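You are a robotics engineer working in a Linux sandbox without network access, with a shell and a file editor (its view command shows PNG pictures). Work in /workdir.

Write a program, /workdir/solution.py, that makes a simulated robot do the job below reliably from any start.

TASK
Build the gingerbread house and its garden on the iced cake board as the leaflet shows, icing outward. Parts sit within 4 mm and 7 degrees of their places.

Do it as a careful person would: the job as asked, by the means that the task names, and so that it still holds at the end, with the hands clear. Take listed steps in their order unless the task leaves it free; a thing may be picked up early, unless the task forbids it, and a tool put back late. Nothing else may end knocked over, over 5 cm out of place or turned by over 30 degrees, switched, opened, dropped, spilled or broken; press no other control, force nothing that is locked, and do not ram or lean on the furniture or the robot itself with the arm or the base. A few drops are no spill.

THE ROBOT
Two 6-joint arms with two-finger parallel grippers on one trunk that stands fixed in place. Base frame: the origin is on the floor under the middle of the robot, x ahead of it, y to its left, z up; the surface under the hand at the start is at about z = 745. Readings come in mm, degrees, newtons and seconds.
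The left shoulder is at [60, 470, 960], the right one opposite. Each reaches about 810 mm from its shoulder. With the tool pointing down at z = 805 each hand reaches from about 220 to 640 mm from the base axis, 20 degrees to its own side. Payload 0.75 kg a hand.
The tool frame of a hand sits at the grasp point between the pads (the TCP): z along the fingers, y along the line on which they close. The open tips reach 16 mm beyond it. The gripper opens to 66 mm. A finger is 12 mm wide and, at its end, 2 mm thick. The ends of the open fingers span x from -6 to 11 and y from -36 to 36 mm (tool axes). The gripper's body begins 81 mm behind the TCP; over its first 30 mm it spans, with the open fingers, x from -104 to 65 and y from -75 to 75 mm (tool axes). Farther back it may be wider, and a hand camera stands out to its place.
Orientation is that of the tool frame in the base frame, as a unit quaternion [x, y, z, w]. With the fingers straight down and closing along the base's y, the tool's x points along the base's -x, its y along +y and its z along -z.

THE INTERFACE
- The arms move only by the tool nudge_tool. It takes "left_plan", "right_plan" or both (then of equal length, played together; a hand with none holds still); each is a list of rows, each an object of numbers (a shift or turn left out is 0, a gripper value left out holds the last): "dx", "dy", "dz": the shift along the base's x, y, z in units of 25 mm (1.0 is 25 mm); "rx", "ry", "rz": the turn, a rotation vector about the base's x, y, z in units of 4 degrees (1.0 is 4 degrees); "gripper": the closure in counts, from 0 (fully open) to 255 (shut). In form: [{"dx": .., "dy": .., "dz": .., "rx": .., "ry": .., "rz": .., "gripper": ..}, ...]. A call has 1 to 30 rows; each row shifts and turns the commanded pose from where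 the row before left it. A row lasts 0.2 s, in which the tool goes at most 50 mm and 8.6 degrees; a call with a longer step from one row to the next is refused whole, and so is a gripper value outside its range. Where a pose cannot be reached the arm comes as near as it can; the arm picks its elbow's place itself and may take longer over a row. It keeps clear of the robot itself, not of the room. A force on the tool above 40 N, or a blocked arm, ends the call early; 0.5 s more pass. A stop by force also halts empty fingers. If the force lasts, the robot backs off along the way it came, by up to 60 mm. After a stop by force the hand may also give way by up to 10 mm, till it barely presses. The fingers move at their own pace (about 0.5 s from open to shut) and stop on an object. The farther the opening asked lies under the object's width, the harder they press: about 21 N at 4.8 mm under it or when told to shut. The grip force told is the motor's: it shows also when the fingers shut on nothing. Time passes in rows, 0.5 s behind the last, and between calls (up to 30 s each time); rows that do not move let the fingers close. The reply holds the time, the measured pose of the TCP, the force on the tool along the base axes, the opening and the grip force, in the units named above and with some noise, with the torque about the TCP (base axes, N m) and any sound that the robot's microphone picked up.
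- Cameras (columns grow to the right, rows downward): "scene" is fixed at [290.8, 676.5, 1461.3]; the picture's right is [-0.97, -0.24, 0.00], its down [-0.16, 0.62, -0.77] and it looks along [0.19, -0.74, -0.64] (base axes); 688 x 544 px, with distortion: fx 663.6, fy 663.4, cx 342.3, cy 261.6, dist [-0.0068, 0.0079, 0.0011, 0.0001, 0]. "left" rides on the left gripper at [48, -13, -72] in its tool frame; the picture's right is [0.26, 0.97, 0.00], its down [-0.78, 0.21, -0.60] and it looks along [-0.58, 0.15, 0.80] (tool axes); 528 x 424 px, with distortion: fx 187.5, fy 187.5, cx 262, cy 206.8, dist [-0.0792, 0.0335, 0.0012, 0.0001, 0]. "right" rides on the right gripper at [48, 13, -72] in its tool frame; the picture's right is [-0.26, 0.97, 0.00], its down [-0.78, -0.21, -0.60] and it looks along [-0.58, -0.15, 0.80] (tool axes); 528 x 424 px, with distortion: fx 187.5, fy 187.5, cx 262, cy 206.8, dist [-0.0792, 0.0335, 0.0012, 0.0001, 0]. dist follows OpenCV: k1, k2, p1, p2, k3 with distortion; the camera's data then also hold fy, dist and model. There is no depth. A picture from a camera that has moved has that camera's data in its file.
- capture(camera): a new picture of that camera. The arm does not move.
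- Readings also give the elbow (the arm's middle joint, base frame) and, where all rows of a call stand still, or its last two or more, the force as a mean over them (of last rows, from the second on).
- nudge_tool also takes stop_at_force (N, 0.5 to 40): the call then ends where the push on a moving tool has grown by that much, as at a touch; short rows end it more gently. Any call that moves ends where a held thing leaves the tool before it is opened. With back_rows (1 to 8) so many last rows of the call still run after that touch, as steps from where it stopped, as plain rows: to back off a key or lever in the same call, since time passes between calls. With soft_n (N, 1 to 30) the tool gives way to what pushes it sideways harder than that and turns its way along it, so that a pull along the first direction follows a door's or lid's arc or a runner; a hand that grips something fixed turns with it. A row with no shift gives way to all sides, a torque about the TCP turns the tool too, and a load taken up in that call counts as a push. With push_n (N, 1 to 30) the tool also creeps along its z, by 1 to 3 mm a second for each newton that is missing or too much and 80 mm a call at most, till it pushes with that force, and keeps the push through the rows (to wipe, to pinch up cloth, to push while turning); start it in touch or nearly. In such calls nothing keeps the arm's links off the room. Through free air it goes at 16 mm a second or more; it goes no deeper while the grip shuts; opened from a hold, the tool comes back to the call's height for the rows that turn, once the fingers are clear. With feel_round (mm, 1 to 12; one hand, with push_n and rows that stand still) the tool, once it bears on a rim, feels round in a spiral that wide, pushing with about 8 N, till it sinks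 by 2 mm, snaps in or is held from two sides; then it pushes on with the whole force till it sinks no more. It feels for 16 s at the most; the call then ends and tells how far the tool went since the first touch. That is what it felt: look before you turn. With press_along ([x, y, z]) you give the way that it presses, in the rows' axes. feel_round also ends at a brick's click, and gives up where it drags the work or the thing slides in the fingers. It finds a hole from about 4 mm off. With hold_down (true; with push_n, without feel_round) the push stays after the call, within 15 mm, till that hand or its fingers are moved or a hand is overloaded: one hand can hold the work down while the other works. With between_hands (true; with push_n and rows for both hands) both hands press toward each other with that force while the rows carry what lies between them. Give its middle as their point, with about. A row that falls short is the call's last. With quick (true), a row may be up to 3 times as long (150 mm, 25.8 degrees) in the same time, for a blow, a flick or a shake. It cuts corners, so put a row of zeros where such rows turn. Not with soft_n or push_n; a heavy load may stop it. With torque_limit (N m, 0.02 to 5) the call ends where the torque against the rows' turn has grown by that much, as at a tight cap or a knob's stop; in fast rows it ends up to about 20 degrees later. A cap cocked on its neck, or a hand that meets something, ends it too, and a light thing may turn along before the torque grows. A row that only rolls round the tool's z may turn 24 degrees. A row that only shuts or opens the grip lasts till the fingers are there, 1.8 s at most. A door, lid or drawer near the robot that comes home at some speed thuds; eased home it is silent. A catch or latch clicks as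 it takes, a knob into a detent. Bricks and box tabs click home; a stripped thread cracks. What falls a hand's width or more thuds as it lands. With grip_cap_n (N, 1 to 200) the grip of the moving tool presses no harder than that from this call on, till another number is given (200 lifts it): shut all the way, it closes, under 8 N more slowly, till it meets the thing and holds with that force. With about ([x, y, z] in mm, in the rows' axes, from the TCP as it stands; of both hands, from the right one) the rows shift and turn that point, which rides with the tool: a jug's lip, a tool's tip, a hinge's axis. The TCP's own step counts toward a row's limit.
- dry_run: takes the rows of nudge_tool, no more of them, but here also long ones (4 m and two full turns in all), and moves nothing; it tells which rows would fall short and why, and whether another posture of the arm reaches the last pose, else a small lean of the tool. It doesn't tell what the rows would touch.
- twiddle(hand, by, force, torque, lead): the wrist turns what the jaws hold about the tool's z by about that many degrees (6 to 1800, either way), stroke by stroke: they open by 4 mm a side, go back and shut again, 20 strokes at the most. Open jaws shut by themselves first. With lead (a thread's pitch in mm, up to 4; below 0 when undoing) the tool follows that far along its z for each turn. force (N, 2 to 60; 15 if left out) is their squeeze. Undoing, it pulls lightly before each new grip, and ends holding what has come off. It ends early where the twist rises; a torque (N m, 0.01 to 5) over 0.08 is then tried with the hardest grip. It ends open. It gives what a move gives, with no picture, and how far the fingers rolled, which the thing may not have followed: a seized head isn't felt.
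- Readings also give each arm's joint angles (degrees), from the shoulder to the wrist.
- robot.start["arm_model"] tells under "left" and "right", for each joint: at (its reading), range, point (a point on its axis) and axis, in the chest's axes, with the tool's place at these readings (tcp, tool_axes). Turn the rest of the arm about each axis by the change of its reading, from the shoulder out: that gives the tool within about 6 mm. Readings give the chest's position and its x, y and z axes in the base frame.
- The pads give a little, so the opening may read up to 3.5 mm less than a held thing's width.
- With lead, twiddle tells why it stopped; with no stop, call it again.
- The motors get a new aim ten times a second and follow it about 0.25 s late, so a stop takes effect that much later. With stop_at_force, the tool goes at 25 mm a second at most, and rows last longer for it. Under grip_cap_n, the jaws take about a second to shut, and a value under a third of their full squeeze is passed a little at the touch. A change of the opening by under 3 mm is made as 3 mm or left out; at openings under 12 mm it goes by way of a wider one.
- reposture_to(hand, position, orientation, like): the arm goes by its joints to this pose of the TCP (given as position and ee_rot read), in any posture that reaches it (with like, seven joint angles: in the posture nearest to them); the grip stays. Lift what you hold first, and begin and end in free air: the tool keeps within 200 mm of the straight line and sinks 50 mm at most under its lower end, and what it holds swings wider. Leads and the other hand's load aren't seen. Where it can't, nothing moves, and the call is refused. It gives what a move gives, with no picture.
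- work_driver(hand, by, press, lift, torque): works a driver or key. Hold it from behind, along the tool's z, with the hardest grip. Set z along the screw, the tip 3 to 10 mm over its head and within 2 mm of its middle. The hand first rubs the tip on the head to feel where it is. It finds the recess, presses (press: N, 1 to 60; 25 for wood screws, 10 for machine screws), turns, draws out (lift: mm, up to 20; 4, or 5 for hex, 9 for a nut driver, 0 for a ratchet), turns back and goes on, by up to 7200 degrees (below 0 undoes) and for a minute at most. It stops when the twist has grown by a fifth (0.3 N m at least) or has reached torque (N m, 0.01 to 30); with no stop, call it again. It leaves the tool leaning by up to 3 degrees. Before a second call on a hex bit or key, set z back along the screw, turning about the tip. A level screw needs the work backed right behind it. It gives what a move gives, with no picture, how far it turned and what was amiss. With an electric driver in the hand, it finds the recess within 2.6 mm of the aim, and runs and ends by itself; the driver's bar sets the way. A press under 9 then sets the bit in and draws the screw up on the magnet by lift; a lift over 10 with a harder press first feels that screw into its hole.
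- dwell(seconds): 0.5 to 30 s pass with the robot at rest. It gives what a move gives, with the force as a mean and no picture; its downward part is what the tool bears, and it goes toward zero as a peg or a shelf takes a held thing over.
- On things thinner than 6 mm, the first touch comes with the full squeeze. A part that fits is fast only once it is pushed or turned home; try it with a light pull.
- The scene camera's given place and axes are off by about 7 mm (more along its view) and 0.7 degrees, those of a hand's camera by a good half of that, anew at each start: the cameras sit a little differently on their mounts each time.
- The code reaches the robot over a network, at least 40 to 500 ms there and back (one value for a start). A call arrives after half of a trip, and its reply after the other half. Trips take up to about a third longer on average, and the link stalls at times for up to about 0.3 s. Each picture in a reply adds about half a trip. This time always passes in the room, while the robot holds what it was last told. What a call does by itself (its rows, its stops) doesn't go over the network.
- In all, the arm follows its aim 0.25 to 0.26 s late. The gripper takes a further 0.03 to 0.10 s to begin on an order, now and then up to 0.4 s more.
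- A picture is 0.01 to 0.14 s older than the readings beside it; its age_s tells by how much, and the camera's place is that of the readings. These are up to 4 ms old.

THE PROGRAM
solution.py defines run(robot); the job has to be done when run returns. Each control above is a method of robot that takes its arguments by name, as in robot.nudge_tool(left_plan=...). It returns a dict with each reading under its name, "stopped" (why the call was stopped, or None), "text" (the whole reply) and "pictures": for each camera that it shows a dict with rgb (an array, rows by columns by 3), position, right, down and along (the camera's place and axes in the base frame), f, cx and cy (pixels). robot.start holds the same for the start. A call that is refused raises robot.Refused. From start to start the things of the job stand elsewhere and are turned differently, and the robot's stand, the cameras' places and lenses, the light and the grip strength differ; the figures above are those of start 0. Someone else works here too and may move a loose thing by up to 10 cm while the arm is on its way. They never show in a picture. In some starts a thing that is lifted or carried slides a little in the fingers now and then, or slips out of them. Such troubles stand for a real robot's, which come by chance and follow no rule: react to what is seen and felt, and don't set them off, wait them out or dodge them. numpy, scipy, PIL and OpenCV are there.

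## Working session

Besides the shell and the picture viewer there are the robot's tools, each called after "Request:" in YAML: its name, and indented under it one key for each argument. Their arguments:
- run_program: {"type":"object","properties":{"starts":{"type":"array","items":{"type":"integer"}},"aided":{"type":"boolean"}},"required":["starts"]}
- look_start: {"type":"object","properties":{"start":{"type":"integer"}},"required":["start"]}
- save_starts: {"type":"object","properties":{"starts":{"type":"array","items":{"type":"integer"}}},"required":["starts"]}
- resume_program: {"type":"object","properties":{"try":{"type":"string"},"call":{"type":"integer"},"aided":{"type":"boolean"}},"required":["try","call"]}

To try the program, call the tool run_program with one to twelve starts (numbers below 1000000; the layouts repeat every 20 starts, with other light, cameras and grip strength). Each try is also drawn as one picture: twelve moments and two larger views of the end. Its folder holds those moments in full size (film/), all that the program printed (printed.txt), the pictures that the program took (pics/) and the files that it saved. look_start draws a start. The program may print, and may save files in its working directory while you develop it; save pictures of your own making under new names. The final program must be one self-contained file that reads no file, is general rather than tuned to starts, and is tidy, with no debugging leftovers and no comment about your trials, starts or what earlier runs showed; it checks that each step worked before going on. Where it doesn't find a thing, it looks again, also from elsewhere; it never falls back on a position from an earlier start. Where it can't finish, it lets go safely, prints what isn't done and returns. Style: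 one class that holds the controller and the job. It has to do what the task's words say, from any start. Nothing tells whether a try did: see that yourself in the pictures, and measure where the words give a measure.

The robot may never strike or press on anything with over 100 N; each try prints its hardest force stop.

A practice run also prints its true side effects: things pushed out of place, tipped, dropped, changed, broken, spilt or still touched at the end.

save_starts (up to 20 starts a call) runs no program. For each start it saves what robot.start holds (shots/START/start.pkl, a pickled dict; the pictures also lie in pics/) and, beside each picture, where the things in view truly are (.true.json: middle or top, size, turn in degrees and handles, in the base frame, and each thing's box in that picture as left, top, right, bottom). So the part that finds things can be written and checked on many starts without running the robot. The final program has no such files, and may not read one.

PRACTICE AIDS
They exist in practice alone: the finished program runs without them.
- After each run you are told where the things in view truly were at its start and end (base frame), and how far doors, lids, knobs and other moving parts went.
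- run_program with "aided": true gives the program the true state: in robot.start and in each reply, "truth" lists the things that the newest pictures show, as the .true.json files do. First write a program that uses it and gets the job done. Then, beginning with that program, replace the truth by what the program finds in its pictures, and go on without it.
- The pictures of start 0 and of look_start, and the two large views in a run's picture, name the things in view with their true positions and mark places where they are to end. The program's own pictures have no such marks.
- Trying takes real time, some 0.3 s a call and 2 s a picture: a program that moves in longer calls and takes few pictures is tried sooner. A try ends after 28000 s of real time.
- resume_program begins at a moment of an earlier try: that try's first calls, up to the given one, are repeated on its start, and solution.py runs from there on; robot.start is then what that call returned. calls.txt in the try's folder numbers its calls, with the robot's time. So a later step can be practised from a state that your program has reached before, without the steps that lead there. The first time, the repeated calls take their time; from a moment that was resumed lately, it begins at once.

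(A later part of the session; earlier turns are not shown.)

```bash
cd /workdir && wc -l src/* *.py | tail -70
```

```text
   135 src/a_geom.py
   246 src/b_shapes.py
   143 src/bb_parts.py
    53 src/bc_robot.py
    57 src/c_vision.py
   137 src/cc_belief.py
   180 src/d_fit.py
    79 src/e_find.py
   266 src/f_plan.py
   105 src/fb_route.py
   404 src/g_robot.py
   360 src/h_job.py
  2165 _all.py
    16 boot.py
     4 build.py
    34 col.py
    12 colp.py
    58 dev.py
    32 ex_head.py
    40 exp.py
    47 fake.py
    84 hooks.py
    23 kin.py
    21 lib.py
    11 mont.py
    29 pl.py
    19 re1.py
    41 shapefit.py
  2124 solution.py
    17 t1.py
    24 t10.py
    27 t11.py
    44 t12.py
    14 t13.py
     8 t14.py
    21 t15.py
    18 t16.py
    12 t17.py
    11 t18.py
    14 t19.py
    17 t2.py
    17 t20.py
    10 t21.py
    12 t22.py
    16 t23.py
    10 t24.py
    18 t25.py
     8 t26.py
    21 t3.py
    10 t4.py
    23 t5.py
    37 t6.py
    12 t7.py
    16 t8.py
    24 t9.py
    37 vw.py
  7423 total
```

```bash
cd /workdir && cat src/a_geom.py src/b_shapes.py src/bb_parts.py
```

```text
"""Builds the gingerbread house and its garden on the iced cake board."""
import itertools
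from types import SimpleNamespace as Record

import cv2
import numpy as np
from scipy.linalg import block_diag
from scipy.sparse.csgraph import dijkstra
from scipy.spatial import ConvexHull
from scipy.spatial.transform import Rotation

# Lengths are in mm and angles in radians. A pose is a 4 x 4 matrix.
DEG = np.pi / 180
X, Y, Z = np.eye(3)
TABLE = 745.0
HANDS = ("left", "right")


# ---------------------------------------------------------------- poses

def unit(v):
    return v / np.maximum(np.linalg.norm(v, axis=-1, keepdims=True), 1e-12)


def wrap(angle):
    return (angle + np.pi) % (2 * np.pi) - np.pi


def rot(vector):
    return cv2.Rodrigues(np.asarray(vector, float))[0]


def rotvec(R):
    return Rotation.from_matrix(R).as_rotvec()


def pose(p=(0, 0, 0), R=None):
    T = np.eye(4)
    T[:3, 3] = p
    if R is not None:
        T[:3, :3] = R
    return T


def flat(x, y, yaw, z=TABLE):
    return pose((x, y, z), rot(Z * yaw))


def yaw_of(T):
    return np.arctan2(T[1, 0], T[0, 0])


def inv(T):
    return pose(-T[:3, :3].T @ T[:3, 3], T[:3, :3].T)


def apply(T, points):
    return np.asarray(points, float) @ T[:3, :3].T + T[:3, 3]


def shifted(T, by):
    T = T.copy()
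    T[..., :3, 3] += by
    return T


def poses(p, y, z):
    """Poses from rows of origins and of y and z axes."""
    T = np.tile(np.eye(4), (len(z), 1, 1))
    T[:, :3, 0], T[:, :3, 1], T[:, :3, 2], T[:, :3, 3] = np.cross(y, z), y, z, p
    return T


def nudged(T, step):
    """The pose shifted and turned by a six-vector given in its own axes."""
    return T @ pose(step[:3], rot(step[3:]))


def offset(A, B):
    """The six-vector that nudges A to B."""
    D = inv(A) @ B
    return np.r_[D[:3, 3], rotvec(D[:3, :3])]


def apart(A, B):
    step = offset(A, B)
    return np.linalg.norm(step[:3]), np.linalg.norm(step[3:])


def between(A, B, share):
    return nudged(A, offset(A, B) * share)


# ---------------------------------------------------------------- arm kinematics

UPPER, ELBOW_BEND, FORE, HAND = np.hypot(300, 60), np.arctan2(60, 300), 300.0, 200.0
SHOULDER = {"left": np.array([60, 470, 960.0]), "right": np.array([60, -470, 960.0])}
JOINT_SIGN = {"left": np.array([-1, 1, 1, -1, 1, -1.0]), "right": np.ones(6)}


def chain(hand, q):
    """Tool pose, and a point and the axis of each joint."""
    R1 = rot(Z * q[0])
    R3 = R1 @ rot(Y * (q[1] + q[2]))
    R4 = R3 @ rot(Z * q[3])
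    R = R4 @ rot(Y * q[4]) @ rot(Z * q[5])
    shoulder = SHOULDER[hand]
    elbow = shoulder + R1 @ rot(Y * (q[1] + ELBOW_BEND)) @ Z * UPPER
    wrist = elbow + R3[:, 2] * FORE
    points = np.array([shoulder, shoulder, elbow, wrist, wrist, wrist])
    axes = np.array([Z, R1[:, 1], R1[:, 1], R3[:, 2], R4[:, 1], R[:, 2]])
    return pose(wrist + R[:, 2] * HAND, R), points, axes


def forward(hand, q):
    return chain(hand, q)[0]


def inverse(hand, T):
    """Joint angles for tool poses; beyond reach the arm comes out straight."""
    w = T[..., :3, 3] - T[..., :3, 2] * HAND - SHOULDER[hand]
    bend = np.arccos(np.clip((np.sum(w * w, -1) - UPPER ** 2 - FORE ** 2) / (2 * UPPER * FORE), -1, 1))
    heading = np.arctan2(w[..., 1], w[..., 0])
    lean = np.arctan2(np.hypot(w[..., 0], w[..., 1]), w[..., 2]) - np.arctan2(FORE * np.sin(bend), UPPER + FORE * np.cos(bend))
    c, s, cp, sp = np.cos(heading), np.sin(heading), np.cos(lean + bend), np.sin(lean + bend)
    M = np.moveaxis(np.array([[c * cp, s * cp, -sp], [-s, c, 0 * c], [c * sp, s * sp, cp]]), (0, 1), (-2, -1)) @ T[..., :3, :3]
    return np.stack([heading, lean - ELBOW_BEND, bend + ELBOW_BEND, np.arctan2(M[..., 1, 2], M[..., 0, 2]),
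                     np.arccos(np.clip(M[..., 2, 2], -1, 1)), np.arctan2(M[..., 2, 1], -M[..., 2, 0])], -1)


def leeway(q):
    """How far joint angles lie within the ranges that keep the arm bent and its wrist off the singular pose."""
    return np.minimum(q - DEG * np.array([-150, -100, 24, -165, 11, -171]), DEG * np.array([150, 67, 160, 165, 122, 171]) - q)


# ---------------------------------------------------------------- shapes
# A shape is made of slabs (extruded outlines), rods (capsules), hulls (convex solids) and lines (drawn edges).

def loop_edges(loops):
    return np.concatenate(loops), np.concatenate([np.roll(loop, -1, 0) for loop in loops])


def wound(loop, sense):
    loop = np.array(loop, float)
    a, b = loop_edges([loop])
    return loop if sense * np.sum(a[:, 0] * b[:, 1] - a[:, 1] * b[:, 0]) > 0 else loop[::-1]


def lifted(points, z):
    return np.c_[points, np.full(len(points), z)]


def dotted(a, b, spacing):
    """Points along segments: the segment of each, and how far along it lies."""
    counts = np.maximum(np.ceil(np.linalg.norm(b - a, axis=1) / spacing), 1).astype(int)
    which = np.repeat(np.arange(len(a)), counts)
    share = (np.arange(len(which)) - np.repeat(np.cumsum(counts) - counts, counts) + 0.5) / counts[which]
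    return a[which] + (b - a)[which] * share[:, None], which, share


def slab(outline, low, high, colour, holes=(), T=np.eye(4), side=None):
    """An outline in the xy plane of T, extruded from low to high; side is the colour of its rim."""
    loops = [wound(outline, 1)] + [wound(hole, -1) for hole in holes]
    a, b = loop_edges(loops)
    starts = np.cumsum([0] + [len(loop) for loop in loops])
    before = np.concatenate([s + np.roll(np.arange(len(loop)), 1) for s, loop in zip(starts, loops)])
    rim = np.r_[a, dotted(a, b, 5)[0]]
    return Record(a=a, b=b, before=before, normal=lifted(unit(b - a)[:, ::-1] * [1, -1], 0), low=low, high=high,
                  box=(np.r_[a.min(0), low], np.r_[a.max(0), high]), T=T, Ti=inv(T), colour=colour, side=side or colour,
                  balls=lifted(apply(T, np.r_[lifted(rim, low), lifted(rim, high)]), 0))


def rod(a, b, radius, colour, ends=True):
    a, b = np.array([a, b], float)
    return Record(a=a, b=b, radius=radius, colour=colour, ends=ends,
                  balls=lifted(np.linspace(a, b, 2 + int(np.linalg.norm(b - a) / max(radius, 4))), radius))


def hull(corners, spacing=6, colour=None):
    corners = np.array(corners, float)
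    body = ConvexHull(corners)
    faces = body.equations
    first, k = np.nonzero(np.arange(len(faces))[:, None] < body.neighbors)
    sides = np.stack([faces[first], faces[body.neighbors[first, k]]])
    a, b = corners[body.simplices[first, k - 1]], corners[body.simplices[first, k - 2]]
    crease = np.sum(sides[0, :, :3] * sides[1, :, :3], 1) < 0.97
    return Record(faces=np.unique(faces.round(4), axis=0), a=a, b=b, sides=sides, colour=colour, box=(corners.min(0), corners.max(0)),
                  balls=lifted(np.r_[corners[body.vertices], dotted(a[crease], b[crease], spacing)[0]], 0))


def lathe(profile, colour, n=14):
    """A convex solid turned about z from pairs of radius and height."""
    return hull(np.concatenate([lifted(circle(0, 0, radius * 1.015, n), z) for radius, z in profile]), 12, colour)


def block(x0, x1, y0, y1, z0, z1, spacing=8):
    return hull(list(itertools.product((x0, x1), (y0, y1), (z0, z1))), spacing)


def line(points, out, colour):
    """An open edge with the colour on one side; out points to the other."""
    points = np.array(points, float)
    return Record(rows=np.stack([points[:-1], points[1:], np.broadcast_to(out, points[1:].shape)], 1), facing=None, colour=colour)


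def mark(outline, level, colour, T=np.eye(4)):
    """A patch of colour on the face of a slab at that level."""
    a, b = loop_edges([wound(outline, 1)])
    out = lifted(unit(b - a)[:, ::-1] * [1, -1], 0) @ T[:3, :3].T
    return Record(rows=np.stack([apply(T, lifted(a, level)), apply(T, lifted(b, level)), out], 1),
                  facing=T[:3, 2] * (1 if level >= 0 else -1), colour=colour)


def shape(slabs=(), rods=(), hulls=(), lines=()):
    balls = np.concatenate([piece.balls for piece in (*slabs, *rods, *hulls)] or [np.zeros((1, 4))])
    box = np.array([(balls[:, :3] - balls[:, 3:]).min(0), (balls[:, :3] + balls[:, 3:]).max(0)])
    return Record(slabs=slabs, rods=rods, hulls=hulls, lines=lines, balls=balls, box=box, middle=box.mean(0),
                  radius=np.max(np.linalg.norm(balls[:, :3] - box.mean(0), axis=1) + balls[:, 3]),
                  rod_a=np.array([r.a for r in rods]), rod_b=np.array([r.b for r in rods]),
                  rod_radius=np.array([r.radius for r in rods]))


def rectangle(x0, x1, y0, y1):
    return [(x0, y0), (x1, y0), (x1, y1), (x0, y1)]


def circle(x, y, radius, n=12):
    angles = np.arange(n) * 2 * np.pi / n
    return np.c_[x + radius * np.cos(angles), y + radius * np.sin(angles)]


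def mirrored(half):
    """A symmetric outline from its right half."""
    return list(half) + [(-x, y) for x, y in reversed(half) if x != 0]


def in_outline(s, p):
    x, y = p[:, :1], p[:, 1:2]
    dy = s.b[:, 1] - s.a[:, 1]
    crossing = s.a[:, 0] + (y - s.a[:, 1]) * (s.b[:, 0] - s.a[:, 0]) / np.where(dy == 0, 1e-9, dy)
    return np.sum(((s.a[:, 1] > y) != (s.b[:, 1] > y)) & (x < crossing), 1) % 2 == 1


def box_span(box, origin, d):
    d = np.where(np.abs(d) < 1e-9, 1e-9, d)
    t0, t1 = (box[0] - origin) / d, (box[1] - origin) / d
    return np.maximum(np.minimum(t0, t1).max(1), 0), np.maximum(t0, t1).min(1)


def box_distance(box, points):
    return np.linalg.norm(np.maximum(np.maximum(box[0] - points, points - box[1]), 0), axis=-1)


def cast_slab(s, origin, d):
    origin, d = apply(s.Ti, origin), d @ s.T[:3, :3]
    depth = np.full(len(d), np.inf)
    near, far = box_span(s.box, origin, d)
    hit = np.flatnonzero(near < far)
    if len(hit):
        d, near, far = d[hit], near[hit], far[hit]
        edge, gap = s.b - s.a, s.a - origin[:2]
        det = d[:, :1] * edge[:, 1] - d[:, 1:2] * edge[:, 0]
        det = np.where(np.abs(det) < 1e-12, 1e-12, det)
        t = (gap[:, 0] * edge[:, 1] - gap[:, 1] * edge[:, 0]) / det
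        share = (gap[:, 0] * d[:, 1:2] - gap[:, 1] * d[:, :1]) / det
        t = np.where((share >= 0) & (share <= 1) & (t >= near[:, None] - 1e-6) & (t <= far[:, None]), t, np.inf).min(1)
        depth[hit] = np.where(in_outline(s, origin + d * (near + 1e-6)[:, None]), near, t)
    return depth


def cast_hull(h, origin, d):
    rate = d @ h.faces[:, :3].T
    t = -(h.faces[:, :3] @ origin + h.faces[:, 3]) / np.where(rate == 0, 1e-12, rate)
    near, far = np.where(rate < 0, t, -np.inf).max(1), np.where(rate < 0, np.inf, t).min(1)
    return np.where((near < far) & (near > 0), near, np.inf)


def cast(form, origin, d):
    """How far unit rays from origin go before they meet the shape, all in its own axes."""
    depth = np.full(len(d), np.inf)
    near, far = box_span(form.box, origin, d)
    hit = np.flatnonzero(near < far)
    if not len(hit):
        return depth
    d = d[hit]
    found = [cast_slab(s, origin, d) for s in form.slabs] + [cast_hull(h, origin, d) for h in form.hulls]
    if form.rods:
        a, e = form.rod_a - origin, form.rod_b - form.rod_a
        da, de = d @ a.T, d @ e.T
        aa, ae, ee = np.sum(a * a, 1), np.sum(a * e, 1), np.sum(e * e, 1)
        share = np.clip((da * de - ae) / np.maximum(ee - de * de, 1e-9), 0, 1)
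        t = da + share * de
        room = form.rod_radius ** 2 - (aa + 2 * share * ae + share ** 2 * ee - t * t)
        found.append(np.where((room > 0) & (t > 0), t - np.sqrt(np.abs(room)), np.inf).min(1))
    depth[hit] = np.min(found, 0) if found else np.inf
    return depth


def segment_distance(p, a, b):
    """Distances of points (rows) to segments (columns)."""
    e = b - a
    ee = np.maximum(np.sum(e * e, 1), 1e-9)
    along = p @ e.T - np.sum(a * e, 1)
    share = np.clip(along / ee, 0, 1)
    square = np.sum(p * p, 1)[:, None] - 2 * p @ a.T + np.sum(a * a, 1) - 2 * share * along + share ** 2 * ee
    return np.sqrt(np.maximum(square, 0))


def distance(form, points):
    """Distances of points to the shape, negative inside."""
    found = []
    for s in form.slabs:
        p = apply(s.Ti, points)
        across = segment_distance(p[:, :2], s.a, s.b).min(1) * np.where(in_outline(s, p), -1, 1)
        along = np.maximum(s.low - p[:, 2], p[:, 2] - s.high)
        found.append(np.hypot(np.maximum(across, 0), np.maximum(along, 0)) + np.minimum(np.maximum(across, along), 0))
    for h in form.hulls:
        depth = (points @ h.faces[:, :3].T + h.faces[:, 3]).max(1)
        found.append(np.where(depth > 0, np.maximum(depth, box_distance(h.box, points)), depth))
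    if form.rods:
        found.append((segment_distance(points, form.rod_a, form.rod_b) - form.rod_radius).min(1))
    return np.min(found, 0)


def room_between(form, other, T, enough):
    """The gap between two shapes, the other at pose T in the first one's axes, as far as it is less than enough."""
    least = enough
    for a, b, to_a in ((form, other, T), (other, form, inv(T))):
        points = apply(to_a, b.balls[:, :3])
        near = box_distance(a.box, points) - b.balls[:, 3] < max(least, 0.1)
        if near.any():
            least = min(least, np.min(distance(a, points[near]) - b.balls[near, 3]))
    return least


def outline(form, eye):
    """The shape's outlines as seen from eye: rows of segment start, end and outward direction, and their colours."""
    rows, colours = [np.zeros((0, 3, 3))], [np.zeros(0, str)]

    def add(more, colour):
        rows.append(more)
        colours.append(np.broadcast_to(colour, len(more)))

    def add_rim(s, a, b, out, colour):
        add(np.stack([apply(s.T, a), apply(s.T, b), out @ s.T[:3, :3].T], 1), colour)

    for s in form.slabs:
        e = apply(s.Ti, eye)
        front = np.sum((e[:2] - s.a) * s.normal[:, :2], 1) > 0
        for level, up in ((s.low, -1), (s.high, 1)):
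            face = (e[2] - level) * up > 0
            rim = front != face
            add_rim(s, lifted(s.a[rim], level), lifted(s.b[rim], level), s.normal[rim] + up * Z, s.colour if face else s.side)
            if face and s.side != s.colour:
                add_rim(s, lifted(s.a[front], level), lifted(s.b[front], level), s.normal[front] - up * Z, s.colour)
        turn = (front != front[s.before]) & (np.cross(s.normal[s.before], s.normal)[:, 2] > 0)
        add_rim(s, lifted(s.a[turn], s.low), lifted(s.a[turn], s.high), (s.normal + s.normal[s.before])[turn], s.side)
    for h in form.hulls:
        front = h.sides @ np.r_[eye, 1] > 0
        rim = (front[0] != front[1]) & bool(h.colour)
        add(np.stack([h.a[rim], h.b[rim], h.sides[:, rim, :3].sum(0)], 1), h.colour or "")
    for drawn in form.lines:
        if drawn.facing is None or unit(eye - drawn.rows[0, 0]) @ drawn.facing > 0.2:
            add(drawn.rows, drawn.colour)
    for r in form.rods:
        axis = unit(r.b - r.a + 1e-6)
        angles = np.linspace(0, np.pi, (13 if r.radius > 8 else 7) if r.ends else 2)[:, None]
        ring = []
        for centre, sense in ((r.b, 1), (r.a, -1)):
            sight = eye - centre
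            lean = min(r.radius / np.linalg.norm(sight), 0.9)
            sight = unit(sight)
            side = unit(np.cross(axis, sight))
            spokes = sense * (np.cos(angles) * side + np.sin(angles) * np.cross(sight, side))
            ring.append(np.stack([centre + r.radius * (spokes * np.sqrt(1 - lean ** 2) + sight * lean), spokes], 1))
        ring = np.concatenate(ring)
        pairs = np.stack([ring[:, 0], np.roll(ring[:, 0], -1, 0), ring[:, 1] + np.roll(ring[:, 1], -1, 0)], 1)
        add(pairs if r.ends else pairs[1::2], r.colour)
    return np.concatenate(rows), np.concatenate(colours)


# ---------------------------------------------------------------- the kit
# A colour goes from shade to full light in rows of brightness, redness with its deviation and blueness with its deviation.

COLOURS = {name: np.array(rows, np.float32) for name, rows in {
    "icing": [(4.1, .42, .12, -.25, .09), (4.8, .3, .08, -.21, .06), (5.25, .22, .06, -.2, .05), (5.58, .02, .05, -.06, .06)],
    "white": [(3.7, .37, .11, -.33, .08), (4.8, .3, .07, -.25, .06), (5.25, .23, .06, -.23, .05), (5.58, .02, .05, -.06, .07)],
    "table": [(4.2, .1, .08, -.08, .06), (5.2, .08, .06, -.07, .05), (5.58, .01, .03, -.01, .03)],
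    "rim": [(3.0, 1.1, .28, -.12, .13), (4.1, 1.1, .28, -.1, .13)],
    "pink": [(3.0, 1.0, .15, -.24, .08), (3.8, 1, .17, -.19, .08), (4.7, .93, .14, -.13, .07), (5.15, .55, .12, -.14, .05)],
    "green": [(3.2, -.05, .14, -.62, .18), (4.2, -.2, .14, -.7, .14), (4.8, -.15, .11, -.61, .12), (5.1, -.09, .11, -.5, .12)],
    "yellow": [(3.7, .53, .1, -1.3, .32), (4.3, .45, .09, -1.35, .36), (4.8, .37, .07, -1.12, .27), (5.3, .15, .06, -.68, .14)],
    "hole": [(2.7, .5, .35, -.25, .2), (4.3, .5, .35, -.25, .2)],
    "finger": [(2.5, .3, .15, -.08, .06), (2.9, .42, .17, -.18, .08), (3.3, .36, .14, -.21, .08), (4.1, .25, .11, -.16, .08)],
    "ginger": [(2.65, .82, .13, -.13, .06), (2.9, 1.02, .15, -.32, .1), (3.3, .95, .12, -.68, .13), (3.8, .81, .1, -.78, .13),
               (4.3, .75, .09, -.75, .13), (4.75, .68, .09, -.65, .13)],
    "door": [(3.2, 1.5, .22, -.35, .15), (3.8, 1.55, .22, -.45, .15), (4.4, 1.3, .22, -.3, .15)],
    "wood": [(3.6, .57, .11, -.55, .15), (4.3, .45, .07, -.48, .08), (4.85, .4, .06, -.48, .07), (5.2, .31, .05, -.4, .06),
             (5.45, .1, .05, -.29, .05)],
    "red": [(2.9, 1.3, .2, 0, .07), (3.6, 1.55, .26, -.03, .1), (4.3, 1.55, .22, -.02, .1), (4.85, 1.0, .15, -.06, .08)],
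}.items()}

# The board's frame is the middle of its top, with the rings toward -y. A cookie stands on its origin with x along its
# foot and its icing toward -y. A sweet's axis is its z.
BOARD_TOP = 758.0
UPRIGHT = pose(R=rot(X * 90 * DEG))


def board_shape():
    rods = []
    for s, t in itertools.product((-1, 1), (-1, 1)):
        rods.append(rod((s * 46 + t * 6.95, 3.3, 3), (s * 46 + t * 6.95, 60.7, 3), 3.6, "pink"))
        rods.append(rod((s * 46 - 4.9, 32 + t * 64.9, 2.8), (s * 46 + 4.9, 32 + t * 64.9, 2.8), 3.5, "pink"))
        rods.append(rod((s * 115 + t * 33.5, -25, 2.2), (s * 115 + t * 33.5, -15, 2.2), 3.4, "green"))
        rods += [rod((s * 115 + t * 14.2, y, 2.2), (s * 115 + t * 24.9, y, 2.2), 3.4, "green") for y in (-26.9, -13.1)]
    for x, colour in ((-70, "pink"), (0, "yellow"), (70, "green")):
        rods += [rod(a, b, 2.65, colour, False) for a, b in zip(*loop_edges([lifted(circle(x, -84, 15.4, 14), 2.6)]))]
    return shape([slab(rectangle(-155, 155, -108, 108), TABLE - BOARD_TOP, 0, "icing", side="rim")], rods,
                 lines=[mark(circle(x, -48, 2.4), 0, "hole") for x in (-40, 40)])


def cookie(half, colour, holes=(), patches=()):
    return shape([slab(mirrored(half), -3.5, 3.5, colour, holes, UPRIGHT)],
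                 lines=[mark(patch, 4, patch_colour, UPRIGHT) for patch, patch_colour in patches])


def slot(x, mouth, end, chamfer=2.0):
    lip = mouth + np.sign(end - mouth) * chamfer
    return [(x - 4.2 - chamfer, mouth), (x - 4.2, lip), (x - 4.2, end), (x + 4.2, end), (x + 4.2, lip), (x + 4.2 + chamfer, mouth)]


def gable(patch, colour):
    peg = [(56.7, 0), (56.7, 8.5), (53.6, 13), (47.2, 13), (44.1, 8.5), (44.1, 0)]
    peg = [((down + out) / 2 ** 0.5, 128 + (out - down) / 2 ** 0.5) for down, out in peg]
    return cookie(slot(46, 0, 30.5) + [(64, 0), (64, 64)] + peg + [(0, 128)], "ginger", patches=[(patch, colour)])


def holder(width, length, height, slots):
    top = [corner for y in reversed(slots) for corner in slot(y, height, 8, 0)[4:0:-1]]
    profile = [(length / 2, 0), (length / 2, height)] + top + [(-length / 2, height), (-length / 2, 0)]
    return shape([slab(profile, -width / 2, width / 2, "wood", T=pose(R=np.array([Y, Z, X]).T))])


def gumdrop(colour):
    return shape(hulls=[lathe([(11.4, 0), (11.6, 8), (9.7, 18), (7.2, 21.2), (3, 23)], colour)])


TIERS = [(30, 0), (30, 5.5), (17.3, 27.8), (23.4, 27.8), (12.1, 46.5), (16.3, 46.5)]
PANEL_SLOTS, TREE_SLOTS = (np.arange(6) - 2.5) * 52, (np.arange(4) - 1.5) * 50
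BOARD = board_shape()
BEADS = shape(rods=BOARD.rods)
WALL = cookie([(61, 0), (61, 58)] + slot(44.5, 58, 29)[::-1], "ginger",
              patches=[(rectangle(s * 8.8, s * 28.6, 18.7, 43), "yellow") for s in (-1, 1)])
DOOR_GABLE = gable(list(circle(0, 34.7, 14, 16)[:9]) + [(-14, 2), (14, 2)], "door")
WINDOW_GABLE = gable(circle(0, 43.7, 15, 16), "green")
ROOF = cookie([(64, 0), (64, 100)], "ginger", [rectangle(s * 39.6, s * 49.2, 42.1, 58.1) for s in (-1, 1)])
GREEN_TREE = cookie(TIERS + [(6.7, 70)] + slot(0, 70, 35, 1.6)[:2:-1], "green")
WHITE_TREE = cookie(slot(0, 0, 36)[3:] + TIERS + [(8.7, 63.6), (10, 63.6), (0, 86)], "white")
STICK = shape(hulls=[lathe([(6, -60), (6, 60)], "stripes")])
LOLLIPOP = shape(rods=[rod((0, 0, 0.9), (0, 0, -0.9), 11, "red"), rod((0, 0, -10), (0, 0, -49.5), 2.2, "white")])
PANEL_RACK, TREE_RACK = holder(110, 296, 26, PANEL_SLOTS), holder(70, 186, 17, TREE_SLOTS)
CANDY_BOARD = shape([slab(rectangle(-45, 45, -125, 125), 0, 14.3, "wood")])
LEAFLET = shape([slab(rectangle(-212, 212, 0, 300), -2, 2, "white", T=pose(R=rot(X * 60 * DEG)))])


def on_board(x, y, yaw=0, z=0):
    return flat(x, y, yaw * DEG, z)


def roof_place(side):
    return on_board(0, 32, side * 90, 128) @ pose(R=rot(X * -45 * DEG)) @ pose((0, -3.5, -101))


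def kind(form, colour, width, centre, keys, way=Z, clear=0.0, engage=0.0, drop=0.0, grip=200):
    """A kind of part; its keys are the points that have to fit. It comes to its place against way: it is free above clear,
    is guided below engage, and is let go at drop above its seat. It is gripped across width, with a force of grip at most."""
    return Record(form=form, colour=colour, width=width, centre=np.array(centre, float), keys=np.array(keys, float), way=way,
                  clear=clear, engage=engage, drop=drop, grip=grip)


def pair(x, z):
    return [(-x, 0, z), (x, 0, z)]


KINDS = {
    "wall": kind(WALL, "ginger", 7, (0, 0, 28), pair(61, 0), clear=7, engage=7),
    "door gable": kind(DOOR_GABLE, "ginger", 7, (0, 0, 52), pair(46, 0), clear=58, engage=30),
    "window gable": kind(WINDOW_GABLE, "ginger", 7, (0, 0, 52), pair(46, 0), clear=58, engage=30),
    "roof": kind(ROOF, "ginger", 7, (0, 0, 50), pair(44, 50), -Y, clear=13, engage=13, drop=1),
    "stick": kind(STICK, "stripes", 12, (0, 0, 0), [Z * 60, Z * -60], Y, clear=4, engage=4, drop=3),
    "green tree": kind(GREEN_TREE, "green", 7, (0, 0, 24), pair(30, 0), clear=6, engage=6),
    "white tree": kind(WHITE_TREE, "white", 7, (0, 0, 30), pair(8, 0), clear=70, engage=35),
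    "lollipop": kind(LOLLIPOP, "red", 22, (0, 0, 0), [Z * -51], clear=12, engage=12),
    **{f"{colour} gumdrop": kind(gumdrop(colour), colour, 22, (0, 0, 12.5), [Z * 0], clear=6, engage=6, drop=2, grip=5)
       for colour in ("red", "yellow", "green")},
}

HANDLE = kind(BEADS, "pink", 21, (0, 0, 0), pair(46, 0))

# The leaflet's steps: the kind of part and its places on the board.
STEPS = [
    ("wall", [on_board(s * 46, 32, s * 90) for s in (-1, 1)]),
    ("door gable", [on_board(0, 32 - 44.5)]),
    ("window gable", [on_board(0, 32 + 44.5, 180)]),
    ("roof", [roof_place(s) for s in (-1, 1)]),
    ("stick", [on_board(0, 32, 0, 134) @ UPRIGHT]),
    ("green tree", [on_board(s * 115, -20) for s in (-1, 1)]),
    ("white tree", [on_board(s * 115, -20, 90) for s in (-1, 1)]),
    ("lollipop", [on_board(s * 40, -48, 0, 40) for s in (-1, 1)]),
    ("red gumdrop", [on_board(-70, -84)]),
    ("yellow gumdrop", [on_board(0, -84)]),
    ("green gumdrop", [on_board(70, -84)]),
]

# What the holders bring: the kind of part and its pose on the holder.
HOLDERS = {
    "panel rack": (PANEL_RACK, [(name, pose((0, y, 8))) for name, y in
                                zip(("wall", "wall", "door gable", "window gable", "roof", "roof"), PANEL_SLOTS)]),
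    "tree rack": (TREE_RACK, [(name, pose((0, y, 8))) for name, y in
                              zip(("green tree", "green tree", "white tree", "white tree"), TREE_SLOTS)]),
    "candy board": (CANDY_BOARD, [("stick", pose((-25, 51.5, 23)) @ UPRIGHT)]),
}
```

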